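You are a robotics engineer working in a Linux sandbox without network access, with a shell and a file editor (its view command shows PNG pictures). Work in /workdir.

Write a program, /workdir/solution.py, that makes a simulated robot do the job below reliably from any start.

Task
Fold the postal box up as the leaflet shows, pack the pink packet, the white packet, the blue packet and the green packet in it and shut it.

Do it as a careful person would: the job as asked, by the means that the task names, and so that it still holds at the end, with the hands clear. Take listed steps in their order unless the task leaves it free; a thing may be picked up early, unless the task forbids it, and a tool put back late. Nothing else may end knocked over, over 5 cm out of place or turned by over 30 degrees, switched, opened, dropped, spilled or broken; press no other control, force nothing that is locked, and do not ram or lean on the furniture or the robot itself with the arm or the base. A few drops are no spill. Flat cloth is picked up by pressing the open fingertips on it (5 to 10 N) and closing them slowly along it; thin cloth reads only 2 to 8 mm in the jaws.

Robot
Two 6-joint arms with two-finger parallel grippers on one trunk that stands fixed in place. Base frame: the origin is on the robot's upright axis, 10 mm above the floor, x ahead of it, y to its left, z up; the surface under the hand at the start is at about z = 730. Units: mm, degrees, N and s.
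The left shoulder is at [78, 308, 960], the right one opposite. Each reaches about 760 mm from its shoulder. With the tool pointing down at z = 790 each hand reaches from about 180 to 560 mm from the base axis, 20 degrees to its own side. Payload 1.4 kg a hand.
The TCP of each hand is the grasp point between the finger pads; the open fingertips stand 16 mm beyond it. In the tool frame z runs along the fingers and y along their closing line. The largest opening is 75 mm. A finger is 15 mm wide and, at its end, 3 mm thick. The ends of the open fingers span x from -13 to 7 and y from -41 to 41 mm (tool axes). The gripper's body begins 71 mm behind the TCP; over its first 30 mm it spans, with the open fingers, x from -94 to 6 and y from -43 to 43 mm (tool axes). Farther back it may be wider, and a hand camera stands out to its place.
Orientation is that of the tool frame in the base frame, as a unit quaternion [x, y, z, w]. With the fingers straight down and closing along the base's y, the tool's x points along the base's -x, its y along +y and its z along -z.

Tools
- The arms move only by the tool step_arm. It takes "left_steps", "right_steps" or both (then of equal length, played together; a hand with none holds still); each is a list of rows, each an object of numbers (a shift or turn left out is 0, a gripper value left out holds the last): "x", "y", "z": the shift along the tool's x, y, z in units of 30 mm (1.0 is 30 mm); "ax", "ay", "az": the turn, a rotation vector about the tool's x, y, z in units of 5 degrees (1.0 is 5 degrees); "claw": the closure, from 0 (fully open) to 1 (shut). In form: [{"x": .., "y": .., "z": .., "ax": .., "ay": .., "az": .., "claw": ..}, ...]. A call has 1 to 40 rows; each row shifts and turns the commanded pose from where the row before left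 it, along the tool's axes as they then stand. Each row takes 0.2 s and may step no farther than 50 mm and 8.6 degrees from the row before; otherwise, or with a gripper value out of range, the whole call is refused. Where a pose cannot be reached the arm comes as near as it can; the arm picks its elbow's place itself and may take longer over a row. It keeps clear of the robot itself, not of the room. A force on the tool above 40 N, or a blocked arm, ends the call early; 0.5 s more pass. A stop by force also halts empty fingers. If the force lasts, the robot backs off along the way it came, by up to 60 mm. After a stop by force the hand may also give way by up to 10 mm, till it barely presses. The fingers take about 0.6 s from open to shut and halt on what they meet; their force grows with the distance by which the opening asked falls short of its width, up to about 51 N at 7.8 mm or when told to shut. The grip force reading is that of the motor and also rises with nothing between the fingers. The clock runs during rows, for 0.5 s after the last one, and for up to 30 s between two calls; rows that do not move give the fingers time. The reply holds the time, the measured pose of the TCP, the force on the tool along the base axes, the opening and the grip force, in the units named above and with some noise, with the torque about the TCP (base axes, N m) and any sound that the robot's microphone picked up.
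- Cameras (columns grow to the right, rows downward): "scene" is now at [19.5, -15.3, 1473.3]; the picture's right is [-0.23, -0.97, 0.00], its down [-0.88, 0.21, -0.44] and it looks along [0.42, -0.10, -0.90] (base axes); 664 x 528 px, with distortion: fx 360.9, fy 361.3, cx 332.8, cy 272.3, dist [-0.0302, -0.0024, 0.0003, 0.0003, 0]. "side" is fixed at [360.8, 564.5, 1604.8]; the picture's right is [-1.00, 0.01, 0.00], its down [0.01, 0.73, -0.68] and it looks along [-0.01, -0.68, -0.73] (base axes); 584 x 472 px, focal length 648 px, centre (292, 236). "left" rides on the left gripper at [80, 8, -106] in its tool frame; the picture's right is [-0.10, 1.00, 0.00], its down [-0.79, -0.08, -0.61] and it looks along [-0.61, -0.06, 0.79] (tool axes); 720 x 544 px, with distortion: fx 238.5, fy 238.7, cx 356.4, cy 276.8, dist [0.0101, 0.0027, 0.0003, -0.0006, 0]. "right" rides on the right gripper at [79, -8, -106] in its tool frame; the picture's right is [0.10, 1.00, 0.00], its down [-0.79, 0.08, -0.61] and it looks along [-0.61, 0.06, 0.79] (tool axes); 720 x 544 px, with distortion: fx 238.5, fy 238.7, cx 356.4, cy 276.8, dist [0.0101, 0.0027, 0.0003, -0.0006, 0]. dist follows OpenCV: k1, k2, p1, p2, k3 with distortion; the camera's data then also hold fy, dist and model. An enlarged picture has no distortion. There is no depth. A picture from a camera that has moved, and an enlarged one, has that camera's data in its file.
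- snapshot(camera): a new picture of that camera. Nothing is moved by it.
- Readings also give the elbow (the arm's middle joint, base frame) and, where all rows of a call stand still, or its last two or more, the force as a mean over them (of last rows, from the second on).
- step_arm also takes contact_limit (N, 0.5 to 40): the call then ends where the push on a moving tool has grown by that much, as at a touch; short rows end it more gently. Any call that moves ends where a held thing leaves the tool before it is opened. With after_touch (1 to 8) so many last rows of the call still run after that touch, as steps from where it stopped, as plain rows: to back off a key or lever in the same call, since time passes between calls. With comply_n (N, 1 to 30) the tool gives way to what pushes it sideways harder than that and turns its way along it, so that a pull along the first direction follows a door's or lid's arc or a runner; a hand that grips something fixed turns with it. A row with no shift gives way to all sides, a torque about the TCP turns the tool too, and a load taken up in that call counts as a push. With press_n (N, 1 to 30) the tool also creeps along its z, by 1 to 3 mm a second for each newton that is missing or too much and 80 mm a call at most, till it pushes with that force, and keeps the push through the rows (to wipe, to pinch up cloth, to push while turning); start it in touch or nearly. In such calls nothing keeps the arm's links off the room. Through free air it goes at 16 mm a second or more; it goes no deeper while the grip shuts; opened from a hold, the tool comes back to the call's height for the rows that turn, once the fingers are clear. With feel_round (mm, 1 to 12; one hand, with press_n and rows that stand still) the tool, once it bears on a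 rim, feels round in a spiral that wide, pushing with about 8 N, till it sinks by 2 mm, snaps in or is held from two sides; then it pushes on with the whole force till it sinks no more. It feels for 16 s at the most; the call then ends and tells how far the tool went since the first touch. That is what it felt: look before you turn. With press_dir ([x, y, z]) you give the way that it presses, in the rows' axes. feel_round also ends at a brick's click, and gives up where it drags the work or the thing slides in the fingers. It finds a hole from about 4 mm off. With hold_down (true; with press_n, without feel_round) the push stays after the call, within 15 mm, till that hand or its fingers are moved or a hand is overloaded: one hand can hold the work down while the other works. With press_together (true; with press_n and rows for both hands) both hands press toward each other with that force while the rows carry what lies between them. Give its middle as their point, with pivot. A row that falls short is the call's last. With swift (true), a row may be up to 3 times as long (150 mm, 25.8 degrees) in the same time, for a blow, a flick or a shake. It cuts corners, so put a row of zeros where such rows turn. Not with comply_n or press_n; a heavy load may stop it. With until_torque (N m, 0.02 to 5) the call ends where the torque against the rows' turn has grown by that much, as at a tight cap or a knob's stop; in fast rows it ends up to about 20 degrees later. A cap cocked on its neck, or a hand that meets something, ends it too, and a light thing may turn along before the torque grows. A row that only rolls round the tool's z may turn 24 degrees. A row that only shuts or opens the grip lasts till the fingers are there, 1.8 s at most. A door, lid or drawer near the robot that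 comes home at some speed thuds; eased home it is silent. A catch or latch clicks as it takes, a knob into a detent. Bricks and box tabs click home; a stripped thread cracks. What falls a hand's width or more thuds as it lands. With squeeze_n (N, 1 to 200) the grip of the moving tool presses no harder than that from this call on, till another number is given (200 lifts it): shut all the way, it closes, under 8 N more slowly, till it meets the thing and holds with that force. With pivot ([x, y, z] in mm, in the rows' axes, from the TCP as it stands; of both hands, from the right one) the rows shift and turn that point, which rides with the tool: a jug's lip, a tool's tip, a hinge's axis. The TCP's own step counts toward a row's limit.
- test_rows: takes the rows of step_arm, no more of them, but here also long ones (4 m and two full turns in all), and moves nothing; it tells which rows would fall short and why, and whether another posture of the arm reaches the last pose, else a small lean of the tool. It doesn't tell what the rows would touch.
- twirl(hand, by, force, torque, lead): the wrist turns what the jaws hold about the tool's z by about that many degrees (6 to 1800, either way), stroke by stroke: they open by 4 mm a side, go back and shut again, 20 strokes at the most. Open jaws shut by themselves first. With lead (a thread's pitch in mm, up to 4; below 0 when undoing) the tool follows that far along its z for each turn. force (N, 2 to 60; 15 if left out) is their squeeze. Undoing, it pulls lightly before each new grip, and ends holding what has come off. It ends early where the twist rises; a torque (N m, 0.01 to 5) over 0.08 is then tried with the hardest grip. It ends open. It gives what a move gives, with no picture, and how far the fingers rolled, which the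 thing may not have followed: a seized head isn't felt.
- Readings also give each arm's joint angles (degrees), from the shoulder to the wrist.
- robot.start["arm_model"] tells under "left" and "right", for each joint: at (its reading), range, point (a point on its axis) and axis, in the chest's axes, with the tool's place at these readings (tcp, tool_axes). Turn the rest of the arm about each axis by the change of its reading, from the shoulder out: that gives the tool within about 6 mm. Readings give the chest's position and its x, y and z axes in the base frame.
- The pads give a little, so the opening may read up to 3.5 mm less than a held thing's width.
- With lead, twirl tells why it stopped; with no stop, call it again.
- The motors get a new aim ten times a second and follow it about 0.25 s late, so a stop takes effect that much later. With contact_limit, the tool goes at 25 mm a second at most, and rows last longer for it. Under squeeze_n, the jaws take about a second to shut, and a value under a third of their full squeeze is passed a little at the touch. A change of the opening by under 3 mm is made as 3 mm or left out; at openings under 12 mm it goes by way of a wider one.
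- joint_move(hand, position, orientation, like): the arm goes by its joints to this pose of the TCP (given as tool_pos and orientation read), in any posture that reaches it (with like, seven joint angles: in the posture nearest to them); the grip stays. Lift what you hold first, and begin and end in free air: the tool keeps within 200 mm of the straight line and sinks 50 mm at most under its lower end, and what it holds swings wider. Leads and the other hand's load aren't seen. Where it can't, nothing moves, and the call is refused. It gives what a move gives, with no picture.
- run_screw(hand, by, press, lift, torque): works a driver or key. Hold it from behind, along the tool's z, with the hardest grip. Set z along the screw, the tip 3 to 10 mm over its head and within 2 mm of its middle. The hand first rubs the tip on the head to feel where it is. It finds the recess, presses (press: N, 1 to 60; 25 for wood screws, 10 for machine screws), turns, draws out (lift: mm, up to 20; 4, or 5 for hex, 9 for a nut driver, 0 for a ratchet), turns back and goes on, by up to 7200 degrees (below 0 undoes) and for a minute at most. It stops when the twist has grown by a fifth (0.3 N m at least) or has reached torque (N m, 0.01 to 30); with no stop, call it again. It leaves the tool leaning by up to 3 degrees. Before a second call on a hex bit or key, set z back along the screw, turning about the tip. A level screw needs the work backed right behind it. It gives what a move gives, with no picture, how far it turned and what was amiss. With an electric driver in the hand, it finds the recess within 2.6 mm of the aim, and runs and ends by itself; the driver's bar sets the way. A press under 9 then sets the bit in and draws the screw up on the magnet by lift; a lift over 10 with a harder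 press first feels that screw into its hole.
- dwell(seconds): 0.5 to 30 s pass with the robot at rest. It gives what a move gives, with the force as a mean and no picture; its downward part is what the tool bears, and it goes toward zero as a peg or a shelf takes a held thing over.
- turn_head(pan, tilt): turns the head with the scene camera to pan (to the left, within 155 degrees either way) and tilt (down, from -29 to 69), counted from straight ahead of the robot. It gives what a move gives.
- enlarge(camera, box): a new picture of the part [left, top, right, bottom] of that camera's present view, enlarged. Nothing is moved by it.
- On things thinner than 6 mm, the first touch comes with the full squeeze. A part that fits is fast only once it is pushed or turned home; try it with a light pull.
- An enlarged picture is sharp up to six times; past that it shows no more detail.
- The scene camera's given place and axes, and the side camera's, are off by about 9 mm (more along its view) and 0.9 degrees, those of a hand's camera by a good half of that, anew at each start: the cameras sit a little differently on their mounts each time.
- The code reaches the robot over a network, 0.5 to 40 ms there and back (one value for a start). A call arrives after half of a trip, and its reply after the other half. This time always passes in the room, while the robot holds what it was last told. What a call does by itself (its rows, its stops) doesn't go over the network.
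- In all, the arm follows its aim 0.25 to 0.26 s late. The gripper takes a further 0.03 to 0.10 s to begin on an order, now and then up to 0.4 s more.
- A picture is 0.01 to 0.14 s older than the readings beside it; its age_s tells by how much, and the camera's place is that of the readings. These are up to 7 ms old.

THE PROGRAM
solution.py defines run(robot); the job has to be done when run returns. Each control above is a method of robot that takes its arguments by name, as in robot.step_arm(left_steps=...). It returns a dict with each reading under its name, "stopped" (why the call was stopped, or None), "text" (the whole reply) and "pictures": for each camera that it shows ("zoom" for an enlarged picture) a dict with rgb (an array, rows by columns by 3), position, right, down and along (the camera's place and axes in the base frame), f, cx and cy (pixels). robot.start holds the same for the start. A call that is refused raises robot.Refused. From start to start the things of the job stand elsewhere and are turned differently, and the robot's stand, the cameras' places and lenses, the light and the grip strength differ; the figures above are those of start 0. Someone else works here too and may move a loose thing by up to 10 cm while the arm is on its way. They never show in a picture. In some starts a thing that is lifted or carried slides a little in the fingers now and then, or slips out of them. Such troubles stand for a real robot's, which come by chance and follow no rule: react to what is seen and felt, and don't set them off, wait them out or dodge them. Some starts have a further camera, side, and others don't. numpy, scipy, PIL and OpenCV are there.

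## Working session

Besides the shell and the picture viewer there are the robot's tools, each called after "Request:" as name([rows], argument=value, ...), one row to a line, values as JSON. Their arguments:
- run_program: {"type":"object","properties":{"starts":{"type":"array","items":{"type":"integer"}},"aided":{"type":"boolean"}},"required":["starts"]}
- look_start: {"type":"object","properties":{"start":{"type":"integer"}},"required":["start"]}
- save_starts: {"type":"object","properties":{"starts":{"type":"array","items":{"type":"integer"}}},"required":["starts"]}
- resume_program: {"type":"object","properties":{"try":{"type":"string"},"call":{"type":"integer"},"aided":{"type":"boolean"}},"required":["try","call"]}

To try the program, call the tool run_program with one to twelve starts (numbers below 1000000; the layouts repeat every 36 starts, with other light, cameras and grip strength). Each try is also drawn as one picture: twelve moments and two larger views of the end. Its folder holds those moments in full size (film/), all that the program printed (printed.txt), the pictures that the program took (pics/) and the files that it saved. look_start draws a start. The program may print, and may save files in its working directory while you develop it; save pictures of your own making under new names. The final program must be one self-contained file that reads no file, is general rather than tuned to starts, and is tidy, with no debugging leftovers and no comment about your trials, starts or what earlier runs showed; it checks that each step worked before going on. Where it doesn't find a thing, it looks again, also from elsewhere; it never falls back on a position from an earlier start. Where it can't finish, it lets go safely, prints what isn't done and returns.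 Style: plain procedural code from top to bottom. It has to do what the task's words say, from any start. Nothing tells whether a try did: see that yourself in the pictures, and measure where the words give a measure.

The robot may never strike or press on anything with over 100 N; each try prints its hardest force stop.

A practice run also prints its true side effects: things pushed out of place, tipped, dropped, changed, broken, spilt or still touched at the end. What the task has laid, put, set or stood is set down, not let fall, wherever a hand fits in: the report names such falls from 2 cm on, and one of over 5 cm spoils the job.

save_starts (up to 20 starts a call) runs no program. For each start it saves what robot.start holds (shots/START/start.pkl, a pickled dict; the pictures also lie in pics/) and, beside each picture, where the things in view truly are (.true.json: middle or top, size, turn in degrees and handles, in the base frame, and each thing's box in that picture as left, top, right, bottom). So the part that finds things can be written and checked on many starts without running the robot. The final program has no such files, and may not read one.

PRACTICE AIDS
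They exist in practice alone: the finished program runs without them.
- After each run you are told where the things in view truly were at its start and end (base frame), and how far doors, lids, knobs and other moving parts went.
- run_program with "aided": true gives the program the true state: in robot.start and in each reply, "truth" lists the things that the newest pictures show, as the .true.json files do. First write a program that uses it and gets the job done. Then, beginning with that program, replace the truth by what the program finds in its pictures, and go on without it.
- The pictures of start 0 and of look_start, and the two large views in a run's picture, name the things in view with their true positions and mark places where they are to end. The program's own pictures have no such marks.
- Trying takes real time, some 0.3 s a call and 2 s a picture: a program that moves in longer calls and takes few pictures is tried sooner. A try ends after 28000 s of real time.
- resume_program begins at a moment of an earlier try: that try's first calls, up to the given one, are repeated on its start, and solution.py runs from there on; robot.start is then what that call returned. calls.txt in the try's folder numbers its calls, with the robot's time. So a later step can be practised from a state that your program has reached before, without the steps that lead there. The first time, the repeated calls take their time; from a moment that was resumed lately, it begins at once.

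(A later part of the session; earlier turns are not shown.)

```bash
cd /workdir && cat src/h_fold.py | head -c 29000
```

```text
# ---------------------------------------------------------------- folding

def pointing(heading, lean=0.0):
    """Fingers down, camera toward heading, leaning by lean within the fingers' own plane (positive:
    the camera rises). The lower corner of the fingertips lies at the origin."""
    return turn(2, heading) @ turn(1, -lean) @ turn(0, 180) @ shift(np.interp(lean, (-4, 4), (-6, 4)), 0, 0)


def floor_holds(places, press=16.0, folds=None):
    """Ways to hold the box down with the shut fingertips on flat card."""
    holds = []
    for hand, (x, y), heading, lean, roll in product(SIDE, places, range(0, 360, 30), (-40, -20, 0, 20), (-35, -18, 0, 18, 35)):
        tip = shift(x, y, CARD) @ turn(2, heading) @ turn(0, roll) @ pointing(0, lean)
        holds.append(make_move(hand, [shift(0, 0, 65) @ tip, shift(0, 0, 8) @ tip, tip, tip], 0,
                               ("table", "floor", "back", "lid"), np.hypot(lean + 10, roll) * press / 60,
                               [(0, 0, 0)] * 3 + [(0, 0, -press)], folds=folds))
    return holds


def stop_holds(end, folds):
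    """Ways to set the shut fingertips against the front (end = 1) or back (-1) wall, from outside."""
    holds = []
    for hand, y, lie in product(SIDE, (0, -25, 25), LIES):
        if end * lie[0, 2] < -0.4:
            edges = carry(lie, FINGER_EDGES)
            off = -(end * edges[edges[:, 2] < 14, 0]).min()
            tip = shift(end * (93.1 + off), y, 36) @ lie
            holds.append(make_move(hand, [shift(45 * end, 0, 45) @ tip, shift(12 * end, 0, 0) @ tip, tip, tip], 0, LID,
                                   off + abs(y) / 4, [(0, 0, 0)] * 3 + [(-0.4 * end, 0, 0)], folds=folds, lead=0.0))
    return holds


def take_hold(hold):
    if hold:
        begin_move(hold)
        for i, step in ((1, 12), (2, 2.5), (3, 4)):
            if not go_through(hold, i, i, step):
                break


def leave_hold(hold):
    if hold:
        slide(hold["hand"], tip_pose(hold["hand"]))
        slide(hold["hand"], S["box"] @ hold["tips"][0], 10)


def wall_grips(name, angle, places=(0, -45, 45), leans=(-35, -20, -5, 10), out=22):
    """Fingertip pose and cost of each way to hold a panel from above at that angle."""
    return [(crease_frame(name, {name: angle}) @ shift(along, out, 3.4 * (name == "front")) @ turn(0, -90)
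             @ pointing(heading, lean), abs(lean + 5) / 4 + abs(along) / 15)
            for along, heading, lean in product(places, (0, 180), leans)]


def tow_moves(names, way):
    """Take a standing wall, which brings it upright, and lead the box through the poses of way (counted from where it is)."""
    boxes = np.array([EYE, EYE, *way, way[-1]])
    lifts = shift(np.outer([55, *[0] * (len(boxes) - 2), 55], (0, 0, 1)))
    return [make_move(hand, lifts @ boxes @ grip, np.interp(S["folds"][name], (58, 85), (75, 36)), FRONT + tuple(names), cost,
                      boxes=boxes, name=name)
            for hand in SIDE for name in names for grip, cost in wall_grips(name, 91)]


def tow(move):
    hand, last = move["hand"], len(move["tips"]) - 1
    park(OTHER[hand])
    begin_move(move)
    if go_through(move, 1, 1, 8):
        set_jaws(hand, 0, squeeze_n=25)
        go_through(move, 2, last - 1, 5, jaws=0)
    set_jaws(hand, 36, squeeze_n=200)
    slide(hand, shift(0, 0, 55) @ tip_pose(hand))
    shift_box(S["box"] @ move["boxes"][-1])
    S["folds"][move["name"]] = min(S["folds"][move["name"]] + 12, max(S["folds"][move["name"]], 80))


def panel_length(name):
    """How far a panel stands out from its crease, without tabs."""
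    return carry(inv(CREASES[name]), np.insert(PANELS[name][3], 2, 0, 1))[:, 1].max() - 2.9 * (name == "inner")


def span_moves(name, inside, rows, press):
    """Moves in which one fingertip bears on the flat card, inside mm from a crease, and the other finger works
    the panel from outside. A row: roll of the hand about that fingertip, opening, and the panel's angle."""
    rolls, widths, angles = np.array([rows[0]] * 3 + rows + [rows[-1]], float).T
    crease = crease_frame(name, {name: 0})
    aside = max(inside + panel_length(name) * np.cos(np.radians(angles[0])) - 63, 0)
    lifts = shift([(0, aside, 60), (0, aside, 10), *[(0, 0, 0)] * len(rows), (0, aside, 5), (0, aside, 55)])
    spans = lifts @ turn(0, rolls) @ shift(np.outer(widths / 2, (0, 1, 0)))
    forces = [(0, 0, 0)] * 3 + [(0, 0, -press)] * (len(rows) - 1) + [(0, 0, 0)] * 2
    moves = []
    for hand, along, heading, lean in product(SIDE, (0, -25, 25), (0, 180), (-30, -18, -8, -1, 16, 30)):
        bearing, lie = crease @ shift(along, -inside, CARD / 2), pointing(heading, lean)
        moves.append(make_move(hand, bearing @ spans @ lie, widths, ("table", PANELS[name][0], name, "front"),
                               abs(lean) / 4 + abs(along) / 15, forces, finger=0.8 * np.cos(np.radians(heading)),
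                               folds={name: angles}, bearing=bearing, lie=lie, rolls=rolls))
    return moves


def lift_moves(name, dip=-2.0, roll=44):
    """Close the jaws on the edge of a panel that lies low, the outer finger dipping to it, and roll the hand inward."""
    start, length = S["folds"][name], panel_length(name)
    across = length * np.cos(np.radians(start))
    inside = 61 - across if start > 10 else 4 if name == "inner" else 12
    span = inside + across
    rows = [(dip, 75, start), (dip, span, start), (roll / 2, span - 5, start + 0.8 * roll), (roll, across, start + 12 + roll),
            (0, span + 8, start + 20)]
    return span_moves(name, inside, rows, 26 if start < 12 else 20)


def nip_moves(name, end):
    """Nip a standing panel down toward the card that it hangs on."""
    start, length = S["folds"][name], panel_length(name)
    inside, out = min(length + 9, 72 - length * np.cos(np.radians(start))), 0.62 * length
    angles = np.linspace(start, min(end, np.interp(inside - length, (-12, 0, 6), (120, 150, 180))), 10)
    edge, tip = ((r - 1.5j) * np.exp(1j * np.radians(angles)) + inside - 1.5j for r in (length, out))
    rolls = np.radians(np.clip(np.degrees(np.angle(tip)), -2, np.clip(0.8 * (angles - 55), -2, 36)))
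    widths = np.maximum((tip * np.exp(-1j * rolls)).real, (edge * np.exp(-1j * rolls)).real)
    rows = list(zip(np.degrees(rolls), widths, angles))
    rest = max(start, 0.6 * (angles[-1] - 13))
    return span_moves(name, inside, [(rows[0][0], 75, start)] + rows + [(25, 40, rest + 30), (15, 72, rest)], 17)


def land(move):
    """Set the fingertips down on their place and press. Where they come down amiss, do it again."""
    hand, goal = move["hand"], S["box"] @ move["tips"][2]
    begin_move(move)
    move.update(offset=np.zeros(3), stage=(move["rolls"][0], 75, 0, 0.8))
    for _ in range(4):
        slide(hand, shift(move["offset"]) @ S["box"] @ move["tips"][1], 12)
        slide(hand, shift(move["offset"] + [(0, 0, 7), (0, 0, -4)]) @ goal, 2.5)
        miss = (tip_pose(hand) - goal)[:3, 3] * (1, 1, 0)
        log("land", S["box"][:3, :3].T @ (tip_pose(hand) - goal)[:3, 3])
        if norm(miss) < 4:
            break
        move["offset"] -= 0.7 * miss
    forces = np.outer((0.1, 0.25, 0.45, 0.7, 1), S["box"][:3, :3] @ move["forces"][3])
    return follow(hand, [tip_joints(hand, shift(move["offset"]) @ goal)] * 5, forces,
                  (0, move.get("finger", 0) * move["widths"][3] / 2, 0))


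def span_to(move, stages, rows=3, **options):
    """Roll the hand about its bearing fingertip, and shift it to suit the opening.
    A stage: roll, opening, inward push, and how far the load lies toward that fingertip (1) or the other (-1)."""
    hand, bearing = move["hand"], shift(move["offset"]) @ S["box"] @ move["bearing"]
    stages = np.vstack([move["stage"], stages])
    move["stage"] = stages[-1]
    roll, width, inward, share = np.vstack([np.linspace(a, b, rows + 1)[1:] for a, b in zip(stages, stages[1:])]).T
    halves = np.outer(width, (0, 0.5, 0))
    path = tip_joints(hand, bearing @ turn(0, roll) @ shift(halves) @ move["lie"])
    forces = move["forces"][3] - np.outer(inward, bearing[:3, 1])
    ok = np.isfinite(path).all() and follow(hand, path, forces, halves * np.c_[share] * np.sign(move["finger"]), **options)
    spantrace(move, roll[-1], width[-1])
    return ok


def leave_span(move):
    """Let the panel spring back while the fingertip still bears on the card, then rise."""
    hand = move["hand"]
    span_to(move, (move["rolls"][-1], move["widths"][-1], 0, 1), 8, jaws=(S["width"][hand], move["widths"][-1]), squeeze_n=200)
    follow(hand, np.linspace(aimed_joints(hand), S["q"][hand], 4)[1:])
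    slide(hand, S["box"] @ move["tips"][-2:], 8)


def lift(move):
    """Only a light grip keeps the edge on the fingertip. The jaws are not told to shut,
    or the inner finger would slide on across the crease."""
    hand, dip, span, across = move["hand"], move["rolls"][0], move["widths"][4], move["widths"][6]
    log("lift", hand, move["score"])
    park(*SIDE)
    if land(move):
        span_to(move, (dip, span, 1, 0.75), 5, jaws=(75, span - 5), squeeze_n=6 if move["seat"] else 14)
        if move["seat"]:
            span_to(move, (-3, S["width"][hand], 1, -0.8), jaws=across)
        span_to(move, (dip, S["width"][hand], 2.5, 0.7), jaws=across, squeeze_n=14)
        for roll in (1, 6, *np.linspace(15, move["rolls"].max(), 4)):
            stage = roll, S["width"][hand], 2.5, min(1 + roll / 60, 1.2)
            if S["width"][hand] < across - 7 or not span_to(move, stage, 4, jaws=across - min(roll / 2.5, 9)):
                break
    leave_span(move)


def nip(move):
    hand = move["hand"]
    log("nip", hand, move["score"])
    park(*SIDE)
    if land(move):
        for roll, width in zip(move["rolls"][4:-3], move["widths"][4:-3]):
            if not span_to(move, (roll, width, 3, np.interp(width, (25, 40), (0, 0.8))), jaws=(S["width"][hand], width - 1), squeeze_n=20):
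                break
        if move["linger"]:
            take_readings(S["robot"].dwell(seconds=move["linger"]))
    leave_span(move)


def list_finger_edges():
    """Points along the four long edges of the shut fingers."""
    depth = np.r_[0:30:1.5, 30:71:4]
    half = np.interp(depth, (0, 28, 70), (2, 6, 24))
    back = np.interp(depth, (0, 48, 60, 68), (-5, -48, -65, -92))
    return np.vstack([np.c_[x + 0 * depth, y, -depth] for x in (7, back) for y in (half, -half)])


FINGER_EDGES = list_finger_edges()
LIES = np.array([turn(2, toward) @ turn(1, tilt) @ turn(2, spin - toward) @ turn(0, 180)
                 for tilt, every in ((0, 360), (18, 60), (35, 30), (50, 30), (65, 30))
                 for toward in range(0, 360, every) for spin in range(0, 360, 30)])


def crease_moment(name, degrees):
    """Rough moment (N mm) with which a crease resists being bent on to that angle."""
    length = np.ptp(carry(inv(CREASES[name]), np.c_[PANELS[name][3], np.zeros(len(PANELS[name][3]))])[:, 0])
    rest = S["folds"][name]
    return 1.14 * length * np.clip((degrees - rest) / (19 + 0.52 * rest), 0, 1)


def push_moves(name, folds, pushes, spots, shares=(0,), touch=()):
    """Push on a panel's outer face with the shut fingertips while the folds go through the given angles.
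    A spot is counted along and out from the crease; the hand turns by a share of what the panel turns."""
    frames = crease_frame(name, folds)
    count = len(frames)
    corners = carry(inv(CREASES[name]), np.c_[PANELS[name][3], np.zeros(len(PANELS[name][3]))])
    low, high = corners.min(0), corners.max(0)
    forces = np.vstack([np.zeros((2, 3)), np.reshape(pushes, (-1, 1)) * frames[:, :3, 2], np.zeros((2, 3))])
    padded = {key: np.r_[angles[0], angles[0], angles, angles[-1], angles[-1]] for key, angles in folds.items()}
    moves = []
    for share, (along, out) in product(shares, spots):
        spins = [motion(np.r_[0, 0, 0, share * unmotion(frame @ inv(frames[count // 2]))[3:]]) for frame in frames]
        lies = np.array(spins) @ LIES[:, None]
        lies = lies[lies[:, :, 2, 2].max(1) < 0]
        x, y, z = np.moveaxis(np.swapaxes(frames[:, :3, :3], 1, 2) @ lies[..., :3, :3] @ FINGER_EDGES.T, -2, 0)
        out = np.reshape(out, (-1, 1))
        over = (x + along > low[0]) & (x + along < high[0]) & (y + out > low[1]) & (y + out < high[1])
        off = np.where(over, z, 0).max(-1)
        tips = shift((frames @ (along, 0, -CARD / 2, 1))[:, :3] + out * frames[:, :3, 1] - off[..., None] * frames[:, :3, 2]) @ lies
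        backward = unit(-frames[0, :3, 2] * (1, 1, frames[0, 2, 2] < 0) - 0.5 * tips[:, 0, :3, 2] * (1, 1, 0))
        before = shift((12 + 14 * max(frames[0, 2, 2], 0)) * backward) @ tips[:, 0]
        after = shift(-15 * frames[-1, :3, 2]) @ tips[:, -1] @ shift(0, 0, -10)
        tips = np.concatenate([np.stack([shift(0, 0, 25) @ before @ shift(0, 0, -25), before], 1), tips,
                               np.stack([after, shift(0, 0, 30) @ after @ shift(0, 0, -25)], 1)], 1)
        sunk = np.maximum(1.5 - (tips[..., 2, :3] @ FINGER_EDGES.T).min(-1) - tips[..., 2, 3], 0)
        tips[..., 2, 3] += sunk
        across = norm(np.cross(tips[..., :3, 2], forces), axis=-1).max(1)
        costs = 1.5 * off.max(1) + 2 * across + 3 * sunk.max(1) + abs(along - spots[0][0]) / 15
        moves += [make_move(hand, tip, 0, ("table", name, *touch), cost, forces, folds=padded)
                  for tip, cost, worst in zip(tips, costs, off.max(1)) if worst < 18 for hand in SIDE]
    return moves


def bear_through(move, first, last, jaws=None, sinking=None):
    """Play poses one at a time, adding to the aims what the joints were held back by.
    With sinking, the hand keeps whatever height its push has brought it to, and stops once it is that low."""
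    hand, hold = move["hand"], move.get("hold")
    braced, misses = np.zeros(3), [0]
    jaws = np.broadcast_to(move["widths"] if jaws is None else jaws, len(move["tips"]))
    aims = S["aim"]
    for i in list(range(first, last + 1)) + [last]:
        brace = -0.6 * move["forces"][i] * (1, 1, 0)
        if hold:
            place = S["want"][hold["hand"]]
            yielded = "lead" in hold and norm((tip_pose(hold["hand"]) - tip_pose(hold["hand"], place))[:3, 3]) > 2.5
            if yielded:
                hold["lead"] = np.clip(hold["lead"] + 0.8 * (place - S["q"][hold["hand"]]), -MOST_LEAD, MOST_LEAD)
            if yielded or aims is not S["aim"] or norm(brace - braced) > 0.6 + 0.05 * norm(hold["forces"][-1]):
                braced, aims = brace, S["aim"]
                follow(hold["hand"], [place], S["box"][:3, :3] @ (hold["forces"][-1] + brace), lead=hold.get("lead", 0.0))
        goal = S["box"] @ move["tips"][i]
        if sinking:
            goal[2, 3] = tip_pose(hand)[2, 3]
            if goal[2, 3] < sinking:
                return True
        if not follow(hand, [tip_joints(hand, goal)], S["box"][:3, :3] @ move["forces"][i], lead=move.get("lead", 0.0), jaws=jaws[i]):
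            return False
        if sinking:
            goal[2, 3] = tip_pose(hand)[2, 3]
        move["lead"] = np.clip(move.get("lead", 0.0) + 0.8 * (tip_joints(hand, goal) - S["q"][hand]), -MOST_LEAD, MOST_LEAD)
        trace(move, i)
        misses.append(norm((tip_pose(hand) - goal)[:3, 3]))
        if min(misses[-2:]) > 13 and not sinking:
            return False
    return not sinking


def push(move):
    log("push", move["hand"], move["score"])
    take_hold(move["hold"])
    begin_move(move)
    last = len(move["tips"]) - 3
    done = go_through(move, 1, 1, 10) and bear_through(move, 2, last)
    go_through(move, last + 1, last + 2, 6)
    leave_hold(move["hold"])
    return done


FRONT = ("table", "front", "top", "inner", "left front ear", "right front ear")


def on_inner_wall(front, top, inner, out):
    return carry(crease_frame("inner", {"front": front, "top": top, "inner": inner}), (0, out, -CARD / 2))[[0, 2]]


def raise_moves():
    """Get under the inner wall's edge and push until the front wall stands against the ears."""
    front, top, inner = (S["folds"][name] for name in ("front", "top", "inner"))
    folds = {"front": np.r_[front, np.linspace(front + 7, 95, 9)], "top": top + np.r_[0, 5, [10] * 8], "inner": inner + np.r_[0, 8, [16] * 8]}
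    outs = np.interp(sum(folds.values()), (15, 45, 90), (44, 36, 28))
    return push_moves("inner", folds, np.r_[0, 2, [3.2] * 8], [(0, outs), (-20, outs), (20, outs)], (0, 0.2), FRONT)


def crease_moves():
    """Grip the inner wall and the strip on top as one, and bend the front wall away under them.
    The crease between strip and front wall would otherwise stay straight, and the tabs hang too high."""
    front, slant = S["folds"]["front"], sum(S["folds"][name] for name in ("front", "top", "inner"))
    fronts, slants = np.r_[front, np.linspace(front, 8, 6), 62, 62], np.r_[slant, np.linspace(slant, 124, 6), 124, 124]
    folds = {"front": fronts, "top": slants - fronts, "inner": 0 * fronts}
    carried = crease_frame("top", folds) @ inv(crease_frame("top", {"top": slant - front}))
    forces = ((0, 0, -4) - 6 * crease_frame("front", folds)[:, :3, 2]) * np.c_[[0, 0, 0.8, 1, 0.8, 0.6, 0.6, 0, 0]]
    backs = shift(np.outer([-65, *[0] * 7, -65], (0, 0, 1)))
    return [make_move(hand, carried @ grip @ backs, 44, FRONT, cost, forces, folds=folds, squeeze=34)
            for hand, (grip, cost) in product(SIDE, wall_grips("top", slant - front, (0, -20, 20), (-25, -12, 0, 12), 0))]


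def roll_moves():
    """The outer finger stands the front wall up, and the inner one rolls the inner wall over the ears and down behind them.
    Ears that were dragged into the box hold it up; then it is drawn outward to free them, and pressed again.
    A row: x and z of the inner fingertip, outward tilt of the hand, opening, push along x and z, and the three folds."""
    now = np.array([S["folds"][name] for name in ("front", "top", "inner")])
    over = [(80, 47, 20, 45, 3, 0), (82, 50, 21, 38, 2, 0), (83, 56, 25, 26, 0, 3)]
    pressed = [(84, 62, 34, 12, -2, 8), (86, 62, 42, 3, -2, 12), (88, 60, 48, 0, -1, 15), (90, 58, 54, 0, 0, 18), (90, 58, 58, 0, 0, 21)]
    rocked = [(80, 78, 33, 0, -8, 14), (74, 82, 30, 0, -8, 12), (72, 82, 30, 0, -5, 9), (72, 80, 28, 0, 0, 4), (78, 80, 32, 0, 2, 7),
              (84, 80, 36, 0, 2, 9), (88, 80, 42, 0, 1, 12), (91, 75, 46, 0, 1, 16), (91, 70, 52, 0, 1, 21)]
    closed = [(90, 86, 70, 0, 1, 4), (90, 86, 84, 0, 1, 2), (90, 90, 90, 0, 1, 0)]
    rows = []
    for front, top, inner, tilt, inward, down in over + pressed + rocked + closed:
        x, z = on_inner_wall(front, top, inner, 37)
        tip = (x - 91.6 + 1j * (z - 1.5)) * np.exp(-1j * np.radians(front)) + 1.5j
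        slope = np.radians(front + tilt)
        width = tip.imag / np.sin(slope) if front + tilt > 90 else ((48 - tip) * np.exp(1j * slope)).real
        rows.append((x, z, tilt, width, -inward, -down, front, top, inner))
    start, end = on_inner_wall(*now, 36) + (12, 0), np.array(rows[0][:2])
    before = [(*start + (end - start) * (share, np.sin(share * np.pi / 2)) + (up / 2, up), *rows[0][2:4], -3 * share, 0,
               now[0] + share * (80 - now[0]), *now[1:]) for share, up in ((0, 40), (0, 0), (0.35, 0), (0.7, 0))]
    after = [(72, 110, 0, 32, *rows[-1][4:])]
    x, z, tilt, width, fx, fz, front, top, inner = np.array(before + rows + after, float).T
    spans = shift(np.c_[x, 0 * x, z]) @ turn(1, tilt) @ shift(np.outer(width, (0.5, 0, 0)))
    return [make_move(hand, shift(0, along, 0) @ spans @ pointing(heading, lean), width, FRONT, abs(lean) / 3 + abs(along) / 8,
                      np.c_[fx, 0 * x, fz], folds={"front": front, "top": top, "inner": inner})
            for hand, along, heading, lean in product(SIDE, (0, -22, 22, -45, 45), (90, -90), (-25, -12, 0, 12))]


def seat_tabs(move, squeeze):
    """Stroke down the doubled wall, pinching it so lightly that the tabs stand over their slots."""
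    hand, low = move["hand"], S["box"] @ move["tips"][-2]
    set_jaws(hand, 13)
    slide(hand, shift(0, 0, 14) @ low, 4)
    set_jaws(hand, 0, squeeze)
    log("pinch", squeeze, S["width"][hand], S["reply"][hand + "_finger_force"], [S["robot"].folds.get(k) for k in ("front", "top", "inner")])
    slide(hand, low, 1.5, (0, 0, -3 - 0.6 * squeeze))
    log("down", S["width"][hand], S["reply"][hand + "_finger_force"], here(hand)[2], S["robot"].folds.get("top"))
    slide(hand, low)


def roll_front(move):
    """Gives whether the inner wall went down."""
    hand, last = move["hand"], len(move["tips"]) - 2
    log("roll", hand, move["score"])
    take_hold(move["hold"])
    begin_move(move)
    S["clicks"] = 0
    if down := go_through(move, 1, 1, 10) and bear_through(move, 2, 6) and bear_through(move, 7, last - 3, sinking=33):
        bear_through(move, last - 2, last)
        for squeeze in (9, 11, 13, 8, 10, 12, 15, 7, 11, 14):
            if S["clicks"] < 2:
                seat_tabs(move, squeeze)
    slide(hand, tip_pose(hand))
    set_jaws(hand, max(S["width"][hand], 32))
    slide(hand, S["box"] @ move["tips"][-1], 8)
    leave_hold(move["hold"])
    return down


def rail_holds(press):
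    """Ways to press on the doubled wall's top, with the shut fingertips across it."""
    tips = [(shift(88.5, y, 51) @ turn(0, roll) @ pointing(heading), abs(y) / 4 + abs(roll) / 2)
            for y, heading, roll in product((0, -30, 30), (0, 180, 35, 145, -35, -145), (0, -15, 15))]
    return [make_move(hand, shift(np.outer((50, 8, 0, 0), (0, 0, 1))) @ tip, 0, FRONT, cost, [(0, 0, 0)] * 3 + [(0, 0, -press)])
            for hand, (tip, cost) in product(SIDE, tips)]


def hoist_moves(end):
    """Grip the standing flap and swing the lid with the back wall off the table, keeping both taut."""
    back, lid, flap = (S["folds"][name] for name in ("back", "lid", "flap"))
    backs = np.r_[back, np.linspace(back, end, 6), [0.35 * end] * 2]
    lids = np.maximum(lid, (0, 0, 5, 8, 10, 10, 10, 0, 0))
    moves = []
    for share in (0.6, 0.4, 0.25):
        flaps = np.r_[(flap - (1 - share) * (backs - back + lids - lid))[:-2], [flap + 4] * 2]
        folds = {"back": backs, "lid": lids, "flap": flaps}
        carried = crease_frame("flap", folds) @ inv(crease_frame("flap"))
        pulls = turn(1, backs + lids)[:, :3, :3] @ (-3.5, 0, 1.8) * np.c_[[0, 0, 0.6, 1, 1, 1, 1, 0, 0]]
        for hand, (grip, cost) in product(SIDE, wall_grips("flap", flap, (0, -30, 30), (-20, -5, 10, 25), 20)):
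            tips = carried @ grip
            tips[[0, -1]] = tips[[0, -1]] @ shift(0, 0, -45)
            moves.append(make_move(hand, tips, 36, ("flap",), cost + 40 * (0.6 - share), pulls, folds=folds, squeeze=20))
    return moves


def lead_panel(move):
    """Grip a panel, lead it through the move's poses, and ease it back before letting go."""
    hand = move["hand"]
    log("lead", hand, move["score"])
    park(*SIDE)
    take_hold(move["hold"])
    begin_move(move)
    if go_through(move, 1, 1, 6) and bear_through(move, 1, 1):
        set_jaws(hand, 0, squeeze_n=move["squeeze"])
        bear_through(move, 2, 6, jaws=0)
        go_through(move, 7, 7, 8, jaws=0)
    set_jaws(hand, move["widths"][-1])
    go_through(move, 8, 8, 8)
    leave_hold(move["hold"])


LID = ("table", "lid", "flap", "back", "front", "top", "inner")


def back_moves():
    """Push the lid from behind until the back wall stands upright."""
    back, lid = S["folds"]["back"], S["folds"]["lid"]
    folds = {"back": np.r_[np.linspace(back, 90, 8), 90], "lid": np.r_[lid, [8] * 7, 15]}
    return push_moves("lid", folds, np.r_[0, [1.5] * 8], [(0, 155), (-40, 155), (40, 155)], (0, 0.3), ("flap",))


def swing_moves():
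    """Push the lid up from behind and on until it hangs over the box."""
    back, lid = S["folds"]["back"], S["folds"]["lid"]
    folds = {"back": np.r_[np.linspace(back, 90, 7), [90] * 7], "lid": np.r_[lid, [max(lid, 12)] * 6, np.linspace(20, 62, 7)]}
    outs = np.interp(folds["back"] + folds["lid"], (75, 125), (155, 90))
    return push_moves("lid", folds, np.r_[0, 240 / outs[1:]], [(0, outs), (-25, outs), (25, outs)], (0, 0.2), ("flap",))


def tuck_moves():
    """One fingertip of the open hand holds the lid down while the other bends the flap in behind the front wall.
    A step: the lid's angle, that other fingertip's place along and under the lid, and the push on the lid."""
    steps = [(50, 205, 24, 0), (61, 205, 24, 0), (68, 205, 24, 1.6), (68, 188, 24, 1.6), (68, 180, 24, 1.6), (68, 173, 24, 1.6),
             (69, 167, 24, 1.6), (73, 167, 24, 2), (77, 167, 23, 2), (80.5, 168, 21, 2), (82, 178, 17, 3), (84, 190, 6, 4),
             (86, 200, -3, 4), (88.5, 210, -6, 4), (89, 210, -6, 4), (89, 210, -6, 0), (60, 210, -6, 0)]
    lid, along, under, down = np.array(steps).T
    flap = np.maximum(np.degrees(np.arctan2(under, along - 174.4)), S["folds"]["flap"])
    frames = crease_frame("lid", {"back": 90, "lid": lid})
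    slope = np.arcsin((under + CARD / 2) / 74)
    middles = (frames @ np.c_[0 * lid, along - 37 * np.cos(slope), under - 37 * np.sin(slope), 1 + 0 * lid][..., None])[:, :3, 0]
    spans = shift(middles) @ turn(1, np.degrees(slope) - 90 + np.r_[68, 68, lid[2:-1], 90])
    forces = frames[:, :3, 2] * down[:, None] - frames[:, :3, 1] * (crease_moment("flap", flap) / 27 * (lid < 81))[:, None]
    return [make_move(hand, shift(0, side, 0) @ spans @ pointing(heading, lean), 75, LID, abs(lean) / 3 + abs(side) / 5, forces,
                      folds={"back": 90 + 0 * lid, "lid": np.r_[62, 62, lid[2:-1], 90], "flap": flap})
            for hand, side, heading, lean in product(SIDE, (0, -25, 25), (90, -90), (-25, -12, 0, 12, 25))]


def of_hand(hand, moves):
    return [move for move in moves if move["hand"] == hand]


def plan_shutting(swings, tucks):
    """The swing for one hand, and with it the tuck for the other, each with the spare hand as a backstop."""
    folds, plans = dict(S["folds"]), []
    for hand in SIDE:
        S["folds"].update(back=90, lid=62)
        tuck = choose(of_hand(OTHER[hand], tucks[0]), tucks[1])
        S["folds"].update(folds)
        swing = tuck and choose(of_hand(hand, swings[0]), swings[1])
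        if swing:
            plans.append({**swing, "tuck": tuck, "score": min(swing["score"], tuck["score"])})
    return max(plans, key=lambda plan: plan["score"], default=None)


def shut(swing):
    tuck, stop = swing["tuck"], swing["tuck"]["hold"]
    log("shut", swing["hand"], swing["score"])
    take_hold(swing["hold"])
    begin_move(swing)
    swung = go_through(swing, 1, 1, 10) and bear_through(swing, 2, 15)
    leave_hold(swing["hold"])
    if swung:
        S["folds"].update(back=90, lid=62)
        begin_move(tuck)
        bear_through({**tuck, "hold": None}, 1, 2)
    go_through(swing, 16, 17, 8)
    if swung:
        take_hold(stop)
        if bear_through(tuck, 3, 9):
            stop["lead"] *= 0.3
            bear_through(tuck, 10, 14)
        go_through(tuck, 15, 16, 5)
        S["folds"].update(lid=90, flap=88)
        leave_hold(stop)
```

```bash
cd /workdir && cat src/h_fold.py | tail -c +29001; cat src/k_job.py
```

```text
# ---------------------------------------------------------------- the job, step by step

def springs_back_to(bent):
    """About where a crease comes to rest after it was bent that far."""
    return max(0.6 * (bent - 13), 0)


def survey(robot):
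    """The arms are measured against the blank, so all is done again if that was moved meanwhile."""
    wake(robot)
    for _ in range(3):
        S["cal"] = dict.fromkeys(SIDE, CAL_MEAN)
        find_blank()
        if robot.start.get("truth") is not None: S.pop("T", 0); S["T"] = S["box"] @ inv(gather([])[1])
        spot_packets("scene", PACKETS)
        map_table(find_leaflet(), scene_picture())
        measured = all(calibrate(hand) for hand in SIDE)
        view, _ = fit_view(box_picture(), inv(S["scene"]) @ S["box"], (24, 16, 10, 6, 4, 3))
        moved = flat_numbers(inv(S["box"]) @ S["scene"] @ view)
        log("moved", moved * 10)
        if measured and norm(moved * (1, 1, 3)) < 3:
            return look_at_packets()
    raise GiveUp("the hands' cameras cannot be matched with the flat box")


def fold_up(name, least, wanted):
    """Lift a panel off the table and over-bend it until it stays at about the wanted angle."""
    misses = 0
    while (now := S["folds"][name]) < least:
        if now < 29 + 5 * (misses % 3):
            moves = lift_moves(name, (-1.6, -1.2, -2.6)[misses % 3])
            lift({**arrange(lambda: choose(moves)), "seat": misses % 2 and now < 10})
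            S["folds"][name] = 0.75 * now + 18
        else:
            moves = nip_moves(name, min(wanted / 0.6 + 18 + 6 * misses, 150 if "side" in name else 175))
            nip(move := {**arrange(lambda: choose(moves)), "linger": 6 * ("side" in name and now > 45)})
            S["folds"][name] = max(springs_back_to(move["folds"][name].max() - 9), now)
        look(name)
        misses = 0 if S["folds"][name] > now + 8 else misses + 1
        least -= 1.5 * (now > 45 and misses > 0)
        if misses > 10:
            raise GiveUp(f"the {name} does not stay up")


def fold_ear(name):
    for end in (148, 152, 156, 160, 160):
        if S["folds"][name] > 69:
            return
        angles = np.linspace(S["folds"][name], end, 10)
        up = np.sign(crease_frame(name)[2, 0])
        moves = push_moves(name, {name: angles}, crease_moment(name, angles) / 36, [(2 * up, 36), (10 * up, 36)], (0, 0.5))
        holds = floor_holds(grid((-170, -50, 50, 120), (-40, 40)), 12)
        push(arrange(lambda: choose(moves, holds)))
        S["folds"][name] = springs_back_to(end - 5)
        look(name)
    raise GiveUp(f"the {name} does not stay in")


def square_sides():
    """A side that leans out holds its ears too high. A grip from above stands it up again."""
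    for name in ("left side", "right side"):
        if S["folds"][name] < 76:
            tow(arrange(lambda: choose(tow_moves([name], [EYE])), 10))
            look(name)


def fold_sides():
    """The side that is easier to reach comes first; the box can then be towed by it."""
    ratings = {name: (choose(lift_moves(name)) or {"score": -99})["score"] for name in ("right side", "left side")}
    for name in sorted(ratings, key=ratings.get, reverse=True):
        fold_up(name, 81, 85)


def fold_front():
    holds = floor_holds(grid((-55, -25), (-40, 0, 40)), 18)
    for _ in range(S.get("tries", 6)):
        square_sides()
        front, top, inner = (S["folds"][name] for name in ("front", "top", "inner"))
        if front < 30 and top + inner < 55:
            fold_up("inner", 12 - 2 * front - top, 18)
            moves = raise_moves()
            push(arrange(lambda: choose(moves, holds), 10))
            S["folds"].update(front=56, top=max(top, 4), inner=max(inner, 24))
        elif top + inner < 55:
            moves = crease_moves()
            lead_panel(arrange(lambda: choose(moves, holds), 15))
            S["folds"].update(front=48, top=55, inner=15)
        else:
            moves = roll_moves()
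            locked = roll_front(arrange(lambda: choose(moves, holds), 15))
            S["folds"].update(LOCKED if locked else {"front": 51, "top": 52, "inner": 40})
        look("front", "inner")
        if S["folds"]["front"] > 82:
            for press in (15, 21, 27):
                if S["clicks"] < 2:
                    take_hold(hold := choose(rail_holds(press)))
                    log("rail", press, hold and here(hold["hand"]), S["robot"].folds.get("top"))
                    leave_hold(hold)
            return
    raise GiveUp("the front wall's tabs do not lock")


def fold_lid_parts():
    """The wings and the flap are creased while the lid still lies flat, where it can be pressed on."""
    fold_up("flap", 50, 58)
    for name in ("right wing", "left wing"):
        fold_up(name, 86, 95)


def fold_back():
    """The lid is hoisted until a fingertip has room under it, and then pushed up."""
    holds = floor_holds(grid((0, 20, 45), (-30, 0, 30)), 14, {"back": 90, "lid": 18})
    for tries in range(7):
        for name in ("left back ear", "right back ear"):
            fold_ear(name)
        if S["folds"]["back"] > 20 - tries:
            return
        if carry(crease_frame("lid"), (0, 155, 0))[2] < 38 - 2 * tries:
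            moves = hoist_moves(42)
            lead_panel(arrange(lambda: choose(moves, holds), 15))
            S["folds"].update(back=9, lid=7)
        else:
            moves = back_moves()
            push(arrange(lambda: choose(moves, holds), 0))
            S["folds"]["back"] = 27
        look("back", "lid")
    raise GiveUp("the back wall does not come up")


def pack(name):
    """A packet that no hand can take where it lies is drawn nearer first."""
    for _ in range(10):
        look_at_packets()
        if is_packed(name):
            return
        try:
            carry_packet(arrange(lambda: choose(carry_moves(name, free_slots(name))), 5, name))
        except GiveUp:
            draw_packet(arrange(lambda: choose(draw_moves(name)), 5, name))
    raise GiveUp(f"the {name} packet is not in the box")


def shut_lid():
    for _ in range(S.get("tries", 4)):
        swings = swing_moves(), stop_holds(1, {"back": 90, "lid": 62})
        tucks = tuck_moves(), stop_holds(-1, {"back": 90, "lid": 70})
        shut(arrange(lambda: plan_shutting(swings, tucks), 5))
        look("back", "lid", "flap")
        if S["folds"]["back"] + S["folds"]["lid"] > 174:
            return
    raise GiveUp("the lid does not stay shut")


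def let_go():
    """Open the hands, and take them up and away."""
    for hand in SIDE:
        try:
            set_jaws(hand, min(S["width"][hand] + 20, 75))
            if tip_pose(hand)[2, 3] < 120:
                slide(hand, shift(0, 0, 60) @ tip_pose(hand), 8)
            park(hand)
        except (GiveUp, S["robot"].Refused) as trouble:
            print(f"The {hand} arm stays where it is: {trouble}")


def list_steps():
    return [("fold the sides up", fold_sides),
            *[(f"fold the {name} in", partial(fold_ear, name)) for name in ("left front ear", "right front ear", "left back ear", "right back ear")],
            ("roll the front wall over the ears", fold_front),
            ("fold the lid's flap and wings", fold_lid_parts),
            ("fold the back wall up", fold_back),
            *[(f"pack the {name} packet", partial(pack, name)) for name in PACKETS],
            ("shut the lid", shut_lid)]


def run(robot):
    steps = list_steps()
    try:
        survey(robot)
        while steps:
            steps[0][1]()
            del steps[0]
        print("The box is folded, packed and shut.")
    except (GiveUp, robot.Refused) as trouble:
        let_go()
        print(f"Stopped because {trouble}. Not done: " + ", ".join(words for words, _ in steps) + ".")
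```

```bash
cd /workdir && cat src/j_arrange.py src/i_pack.py
```

```text
# ---------------------------------------------------------------- making room

# Both arms reach round a box that stands about here, midway between them and across the way they face.
HANDY = np.array([430.0, 10.0, 78.0])


def outline_at(boxes):
    """Points along the edges of the box's panels, for each of those box poses."""
    return carry(np.reshape(boxes, (-1, 4, 4)), (pose_stack(EYE, S["folds"])[EDGE_PANEL] @ EDGES)[::5, :3, 3])


def standing_room(boxes):
    """Millimetres that the box has to spare at each pose: from other things, the robot and the table's edge."""
    points = outline_at(boxes)
    from_trunk = np.where(points[..., 2] > 25, points[..., 0] - 175, np.abs(points[..., :2]).max(-1) - 95)
    gaps = np.minimum(read_map("clear", points) - 18, from_trunk)
    return np.minimum(gaps.min(1), read_map("table", carry(boxes, [(0, 0, 0), (-70, 0, 0)])).min(1) - 65)


def way_to(goal):
    return np.array([S["box"]] + between(S["box"], goal, 25, 5))


def swept_to(goal):
    """Balls for the room that the box takes on its way to goal."""
    way = way_to(goal)
    inner = carry(way, grid((-200, -130, -60, 0, 60), (-60, 0, 60), [0]))
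    return np.insert(np.concatenate([outline_at(way), inner], 1), 3, np.c_[[14] * (len(way) - 1) + [24]], 2).reshape(-1, 4)


def packets_in_way(balls):
    blocks = work_blocks()
    return [name for name in S["packets"] if not is_packed(name) and block_gaps(balls, *blocks[name]).min() < 0]


def free_spots(name, balls):
    """Spots on the table for a packet that are clear of the balls, and what each costs either hand."""
    spots = MAP[(S["table"] > 50) & (S["clear"] > 58) & (MAP[..., 0] > 230)]
    spots = spots[from_packets(spots, name) > 62]
    handy = np.interp(cdist(spots, swept_to(flat_pose(*HANDY))[::3, :3]).min(1), (50, 170), (25, 0))
    costs = np.array([handy + np.interp(norm(spots[:, :2] - foot(hand)[:2, 3], axis=1), (200, 300, 560, 660, 680), (40, 0, 0, 25, 99))
                      for hand in SIDE])
    spots, costs = spots[costs.min(0) < 90], costs[:, costs.min(0) < 90]
    free = ball_gaps(np.insert(spots, 3, 45, 1), balls[balls[:, 2] - balls[:, 3] < 45]) > 0
    return spots[free], costs[:, free]


def aside_move(name, balls):
    """The best way to put a packet down clear of the balls."""
    spots, all_costs = free_spots(name, balls)
    moves = []
    for hand, costs in zip(SIDE, all_costs):
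        for _ in range(4):
            if (costs < 90).any():
                i = costs.argmin()
                x, y = spots[i, :2] - foot(hand)[:2, 3]
                place = inv(S["box"]) @ flat_pose(*spots[i, :2], np.degrees(np.arctan2(y, x)))
                moves += [{**move, "cost": move["cost"] + costs[i]} for move in of_hand(hand, carry_moves(name, [place]))]
                costs[norm(spots - spots[i], axis=1) < 60] = np.inf
    return choose(moves)


def shift_box(pose):
    """Note that the box, with what is packed in it, now stands at pose."""
    S["packets"] = {name: pose @ inv(S["box"]) @ own if is_packed(name) else own for name, own in S["packets"].items()}
    S["box"] = pose


def rate_place(plan, goal, needed):
    """How well plan() would do with the box at goal, and the room that has to be cleared of packets for it."""
    here, packets, swept = S["box"], S["packets"], swept_to(goal)
    best = -99, swept
    for gone in (set(packets), set(packets_in_way(swept))):
        S["packets"] = {name: pose for name, pose in packets.items() if name not in gone or name == needed or is_packed(name)}
        shift_box(goal)
        move = plan()
        S["box"], S["packets"] = here, packets
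        if not move:
            break
        balls = np.vstack([swept, move["balls"].reshape(-1, 4) + (0, 0, 0, 12)])
        blocking = gone & set(packets_in_way(balls)) - {needed}
        if needed not in packets_in_way(swept) and all(len(free_spots(name, balls)[0]) > 40 * len(blocking) - 35 for name in blocking):
            best = max(best, (min(move["score"], 50) - 7 * len(blocking), balls), key=lambda option: option[0])
        if blocking == set(packets_in_way(swept)):
            break
    return best


def standing_walls():
    return [name for name in ("left side", "right side", "front") if S["folds"][name] > 52]


def best_place(plan, needed):
    """The rating of the box pose at which plan() does best, that pose, and the room to clear for it.
    Poses are tried far apart at first, and then round the best so far."""
    places = HANDY + grid(np.arange(-120, 161, 20), np.arange(-220, 161, 20), np.arange(-48, 25, 6))
    places = np.vstack([flat_numbers(S["box"]), places[(standing_room(flat_pose(*places.T)) > 0) & bool(standing_walls())]])
    boxes, scaled = flat_pose(*places.T), places * (1, 0.6, 3)
    corners = read_map("table", carry(boxes, grid((-90, 90), (-105, 105), [0]))).min(1)
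    costs = 0.15 * np.maximum(10 - corners, 0) + 0.04 * norm(scaled - HANDY * (1, 0.6, 3), axis=1)
    crowding = sum(cdist(carry(boxes, [(40, 0, 0)])[:, 0], [pose[:3, 3]])[:, 0] < 190 for pose in S["packets"].values())
    ratings, rooms, untried = {}, {}, np.full(len(places), 200.0)
    while len(ratings) < 70 and untried.max() > 0 and max(ratings.values(), default=0) < 42 - len(ratings) / 4:
        best = max(ratings, key=ratings.get, default=0)
        near_best = len(ratings) % 20 > 11 and ratings[best] > -50
        pull = 3 * costs + 12 * crowding + near_best * norm(scaled - scaled[best], axis=1) * 0.9
        i = np.where(untried > 0, untried - pull, -np.inf).argmax() if ratings else 0
        room = standing_room(way_to(boxes[i]))
        untried[i] = 0
        if room.min() >= min(room[0], 0):
            untried = np.minimum(untried, norm(scaled - scaled[i], axis=1))
            rating, rooms[i] = rate_place(plan, boxes[i], needed)
            ratings[i] = rating - costs[i] - 4 * (i > 0)
    best = max(ratings, key=ratings.get)
    log("place", places[best], ratings[best], len(ratings), "overhang", -corners[best])
    return ratings[best] + costs[0], boxes[best], rooms[best]


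def clear_room(balls, needed):
    for _ in range(10):
        look_at_packets()
        move = next(filter(None, (aside_move(name, balls) for name in packets_in_way(balls) if name != needed)), None)
        if not move:
            break
        log("aside", move["name"], flat_numbers(S["packets"][move["name"]]), move["hand"], flat_numbers(S["box"] @ move["goal"]), round(move["score"]))
        carry_packet(move)


def move_box(goal):
    """Tow the box to goal by one of its standing walls, if need be in stages."""
    for _ in range(4):
        way = inv(S["box"]) @ way_to(goal)
        if norm(flat_numbers(way[-1]) * (1, 1, 3)) < 12:
            break
        move = next(filter(None, (choose(tow_moves(standing_walls(), way[1:int(share * len(way)) + 2])) for share in (1, 0.6, 0.3))), None)
        log("tow", flat_numbers(S["box"]), move and (move["hand"], flat_numbers(S["box"] @ move["boxes"][-1]), round(move["score"])), packets_in_way(swept_to(goal)))
        if move:
            tow(move)
            look(move["name"])


def arrange(plan, fair=25, needed=None):
    """The move that plan() chooses. Where it finds none that rates fair, the box is first given a better place,
    and packets other than the one needed are set aside."""
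    move = plan()
    for _ in range(3):
        if move and move["score"] > fair:
            break
        rating, goal, room = best_place(plan, needed)
        if rating < (move["score"] - 6 if move else -50):
            break
        clear_room(room, needed)
        move_box(goal)
        move, fair = plan(), min(fair, rating - 10)
    if not move:
        raise GiveUp("the arms find no room for the next step")
    return move
# ---------------------------------------------------------------- the packets

def is_packed(name):
    return (np.abs((inv(S["box"]) @ S["packets"][name])[:2, 3]) < (85, 100)).all()


def from_packets(points, but):
    """How far points lie from the nearest packet other than the one named."""
    balls = np.insert(np.reshape(points, (-1, 3)) * (1, 1, 0), 3, 0, 1)
    blocks = work_blocks()
    gaps = [block_gaps(balls, *blocks[name]) for name in S["packets"] if name != but]
    return np.min([np.full(len(balls), 999), *gaps], 0).reshape(np.shape(points)[:-1])


def free_slots(name):
    """Places in the box for a packet, clear of the others and of where the wings and the flap will go."""
    for places in (grid((-46, 24), (-44, 44), [90]), grid((-55, -38, 15, 32), (-52, -35, 35, 52), [90]),
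                   grid((-40, -10, 20), (-60, -30, 0, 30, 60), (0, 90))):
        slots = flat_pose(*places.T)
        gaps = from_packets(carry(S["box"] @ slots, grid(np.linspace(-36, 36, 5), (-23, 0, 23), [0])), name).min(1)
        if gaps.max() > 5:
            break
    return slots[gaps >= min(gaps.max(), 5)]


def carry_moves(name, goals):
    """Take a packet by its long sides and set it down at one of the goals (box frame)."""
    start = inv(S["box"]) @ S["packets"][name]
    width = PACKETS[name][1]
    moves = []
    for heading, lean, roll, skew in product((0, 180), (-42, -28, -14, 0, 15, 28), (0, -14, 14), (0, -18, 18)):
        grip = shift(0, 0, 4 + abs(roll) * 0.55) @ turn(0, roll) @ pointing(heading, lean) @ shift(lean / 8, 0, 0)
        grip[2, 3] -= lean / 8 * np.sin(np.radians(lean))
        take = start @ turn(2, skew) @ grip
        for hand, goal, flip in product(SIDE, goals, (0, 180)):
            put = goal @ turn(2, flip) @ grip
            tips = shift(np.outer((55, 0, 85, 85, 0, 0, 70), (0, 0, 1))) @ np.array([take] * 3 + [put] * 4)
            moves.append(make_move(hand, tips, (75, 75, width, width, width, width + 14, width + 14), ("table", "floor", name),
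                                   abs(lean + 5) / 4 + abs(roll) + abs(skew) * 0.8, goal=goal, name=name))
    return moves


def lies_there(move):
    """Go to the move's first pose, and tell by the hand's camera whether the packet still lies where it did."""
    hand, name = move["hand"], move["name"]
    park(OTHER[hand])
    begin_move(move)
    before = S["packets"][name]
    missed = spot_packets(hand, [name], 0.3)
    off = flat_numbers(inv(before) @ S["packets"][name])
    log("there", name, off)
    return not missed and norm(off[:2]) < 12 and abs(np.sin(np.radians(off[2]))) < 0.35


def carry_packet(move):
    """Where the grip fails or the packet slips out, the hand comes away empty and the next look tells the rest."""
    hand, name = move["hand"], move["name"]

    def holding():
        return abs(S["width"][hand] - PACKETS[name][1]) < 12

    if not lies_there(move):
        return
    go_through(move, 1, 1, 8)
    set_jaws(hand, 0, squeeze_n=6)
    log("grip", name, hand, move["score"], S["width"][hand])
    if holding() and go_through(move, 2, 2, 10, jaws=0, carrying=True) and holding():
        del S["packets"][name]
        if find_way(hand, move["path"][3], 28) is None:
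            slide(hand, S["box"] @ move["tips"][1], 8)
        else:
            travel(hand, move["path"][3], 28)
            if holding():
                go_through(move, 4, 4, 6, jaws=0, carrying=True)
                S["packets"][name] = S["box"] @ move["goal"]
    log("put", name, S["width"][hand], here(hand), move["tips"][4][:3, 3])
    set_jaws(hand, max(move["widths"][5], S["width"][hand] + 8))
    slide(hand, shift(0, 0, max(78 - tip_pose(hand)[2, 3], 5)) @ tip_pose(hand))


def draw_moves(name):
    """Hook the shut fingertips over a packet's far edge and draw it toward an arm."""
    packet, half = work_blocks()[name]
    middle = np.r_[packet[:2, 3], max(2 * half[2] - 15, 7)]
    rim = outline_at(S["box"])[0] * (1, 1, 0)
    edges = carry(LIES, FINGER_EDGES)
    lowest = edges[np.arange(len(LIES)), edges[..., 2].argmin(1)]
    all_lies = (shift(-lowest * (0, 0, 1)) @ LIES)[norm(lowest, axis=1) < 10]
    moves = []
    for hand, swerve in product(SIDE, range(-75, 76, 15)):
        out = (middle - foot(hand)[:3, 3]) * (1, 1, 0)
        away = carry(turn(2, swerve), unit(out))
        lies = all_lies[joint_room(tip_joints(hand, shift(middle + 45 * away) @ all_lies)) > 2][:60]
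        beyond = np.arange(90, 10, -3)
        points = carry(lies, FINGER_EDGES)[:, None] + middle + np.outer(beyond, away)[:, None]
        meets = beyond[(block_gaps(np.insert(points, 3, 0, -1), packet, half).min(-1) < 0).argmax(1)]
        skew = np.degrees(np.arccos(np.abs(away @ packet[:3, :3]).max()))
        for far in (140, 100, 50):
            way = middle - np.outer(np.linspace(0, far, 7), away)
            gaps = np.min([read_map("clear", way), read_map("table", way), from_packets(way, name), cdist(way * (1, 1, 0), rim).min(1)], 0)
            if norm(out) > 350 and gaps.min() >= min(gaps[0] - 4, 42):
                gain = min(far * np.cos(np.radians(swerve)), max(norm(out) - 540, 0)) / 3 + min(gaps[-1], 75) / 2
                places = way[[0, 0, 0, 1, 2, 3, 4, 5, 6, 6]] + np.outer([50, 22, *[0] * 7, 50], (0, 0, 1)) + np.outer([0, 9, 9, *[0] * 6, 25], away)
                moves += [make_move(hand, inv(S["box"]) @ shift(places + meet * away) @ lie, 0, ("table", name),
                                    20 * (1 + lie[2, 2]) + 25 * abs(np.cross(away, lie[:3, 2])[2]) + skew / 3 + 50 - gain, name=name)
                          for lie, meet in zip(lies, meets) if meet < 80]
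    return moves


def draw_packet(move):
    log("draw", move["name"], move["score"], flat_numbers(S["packets"][move["name"]]), (S["box"] @ move["tips"][-2])[:3, 3])
    if lies_there(move):
        bear_through(move, 1, 8)
        go_through(move, 9, 9, 8)
```

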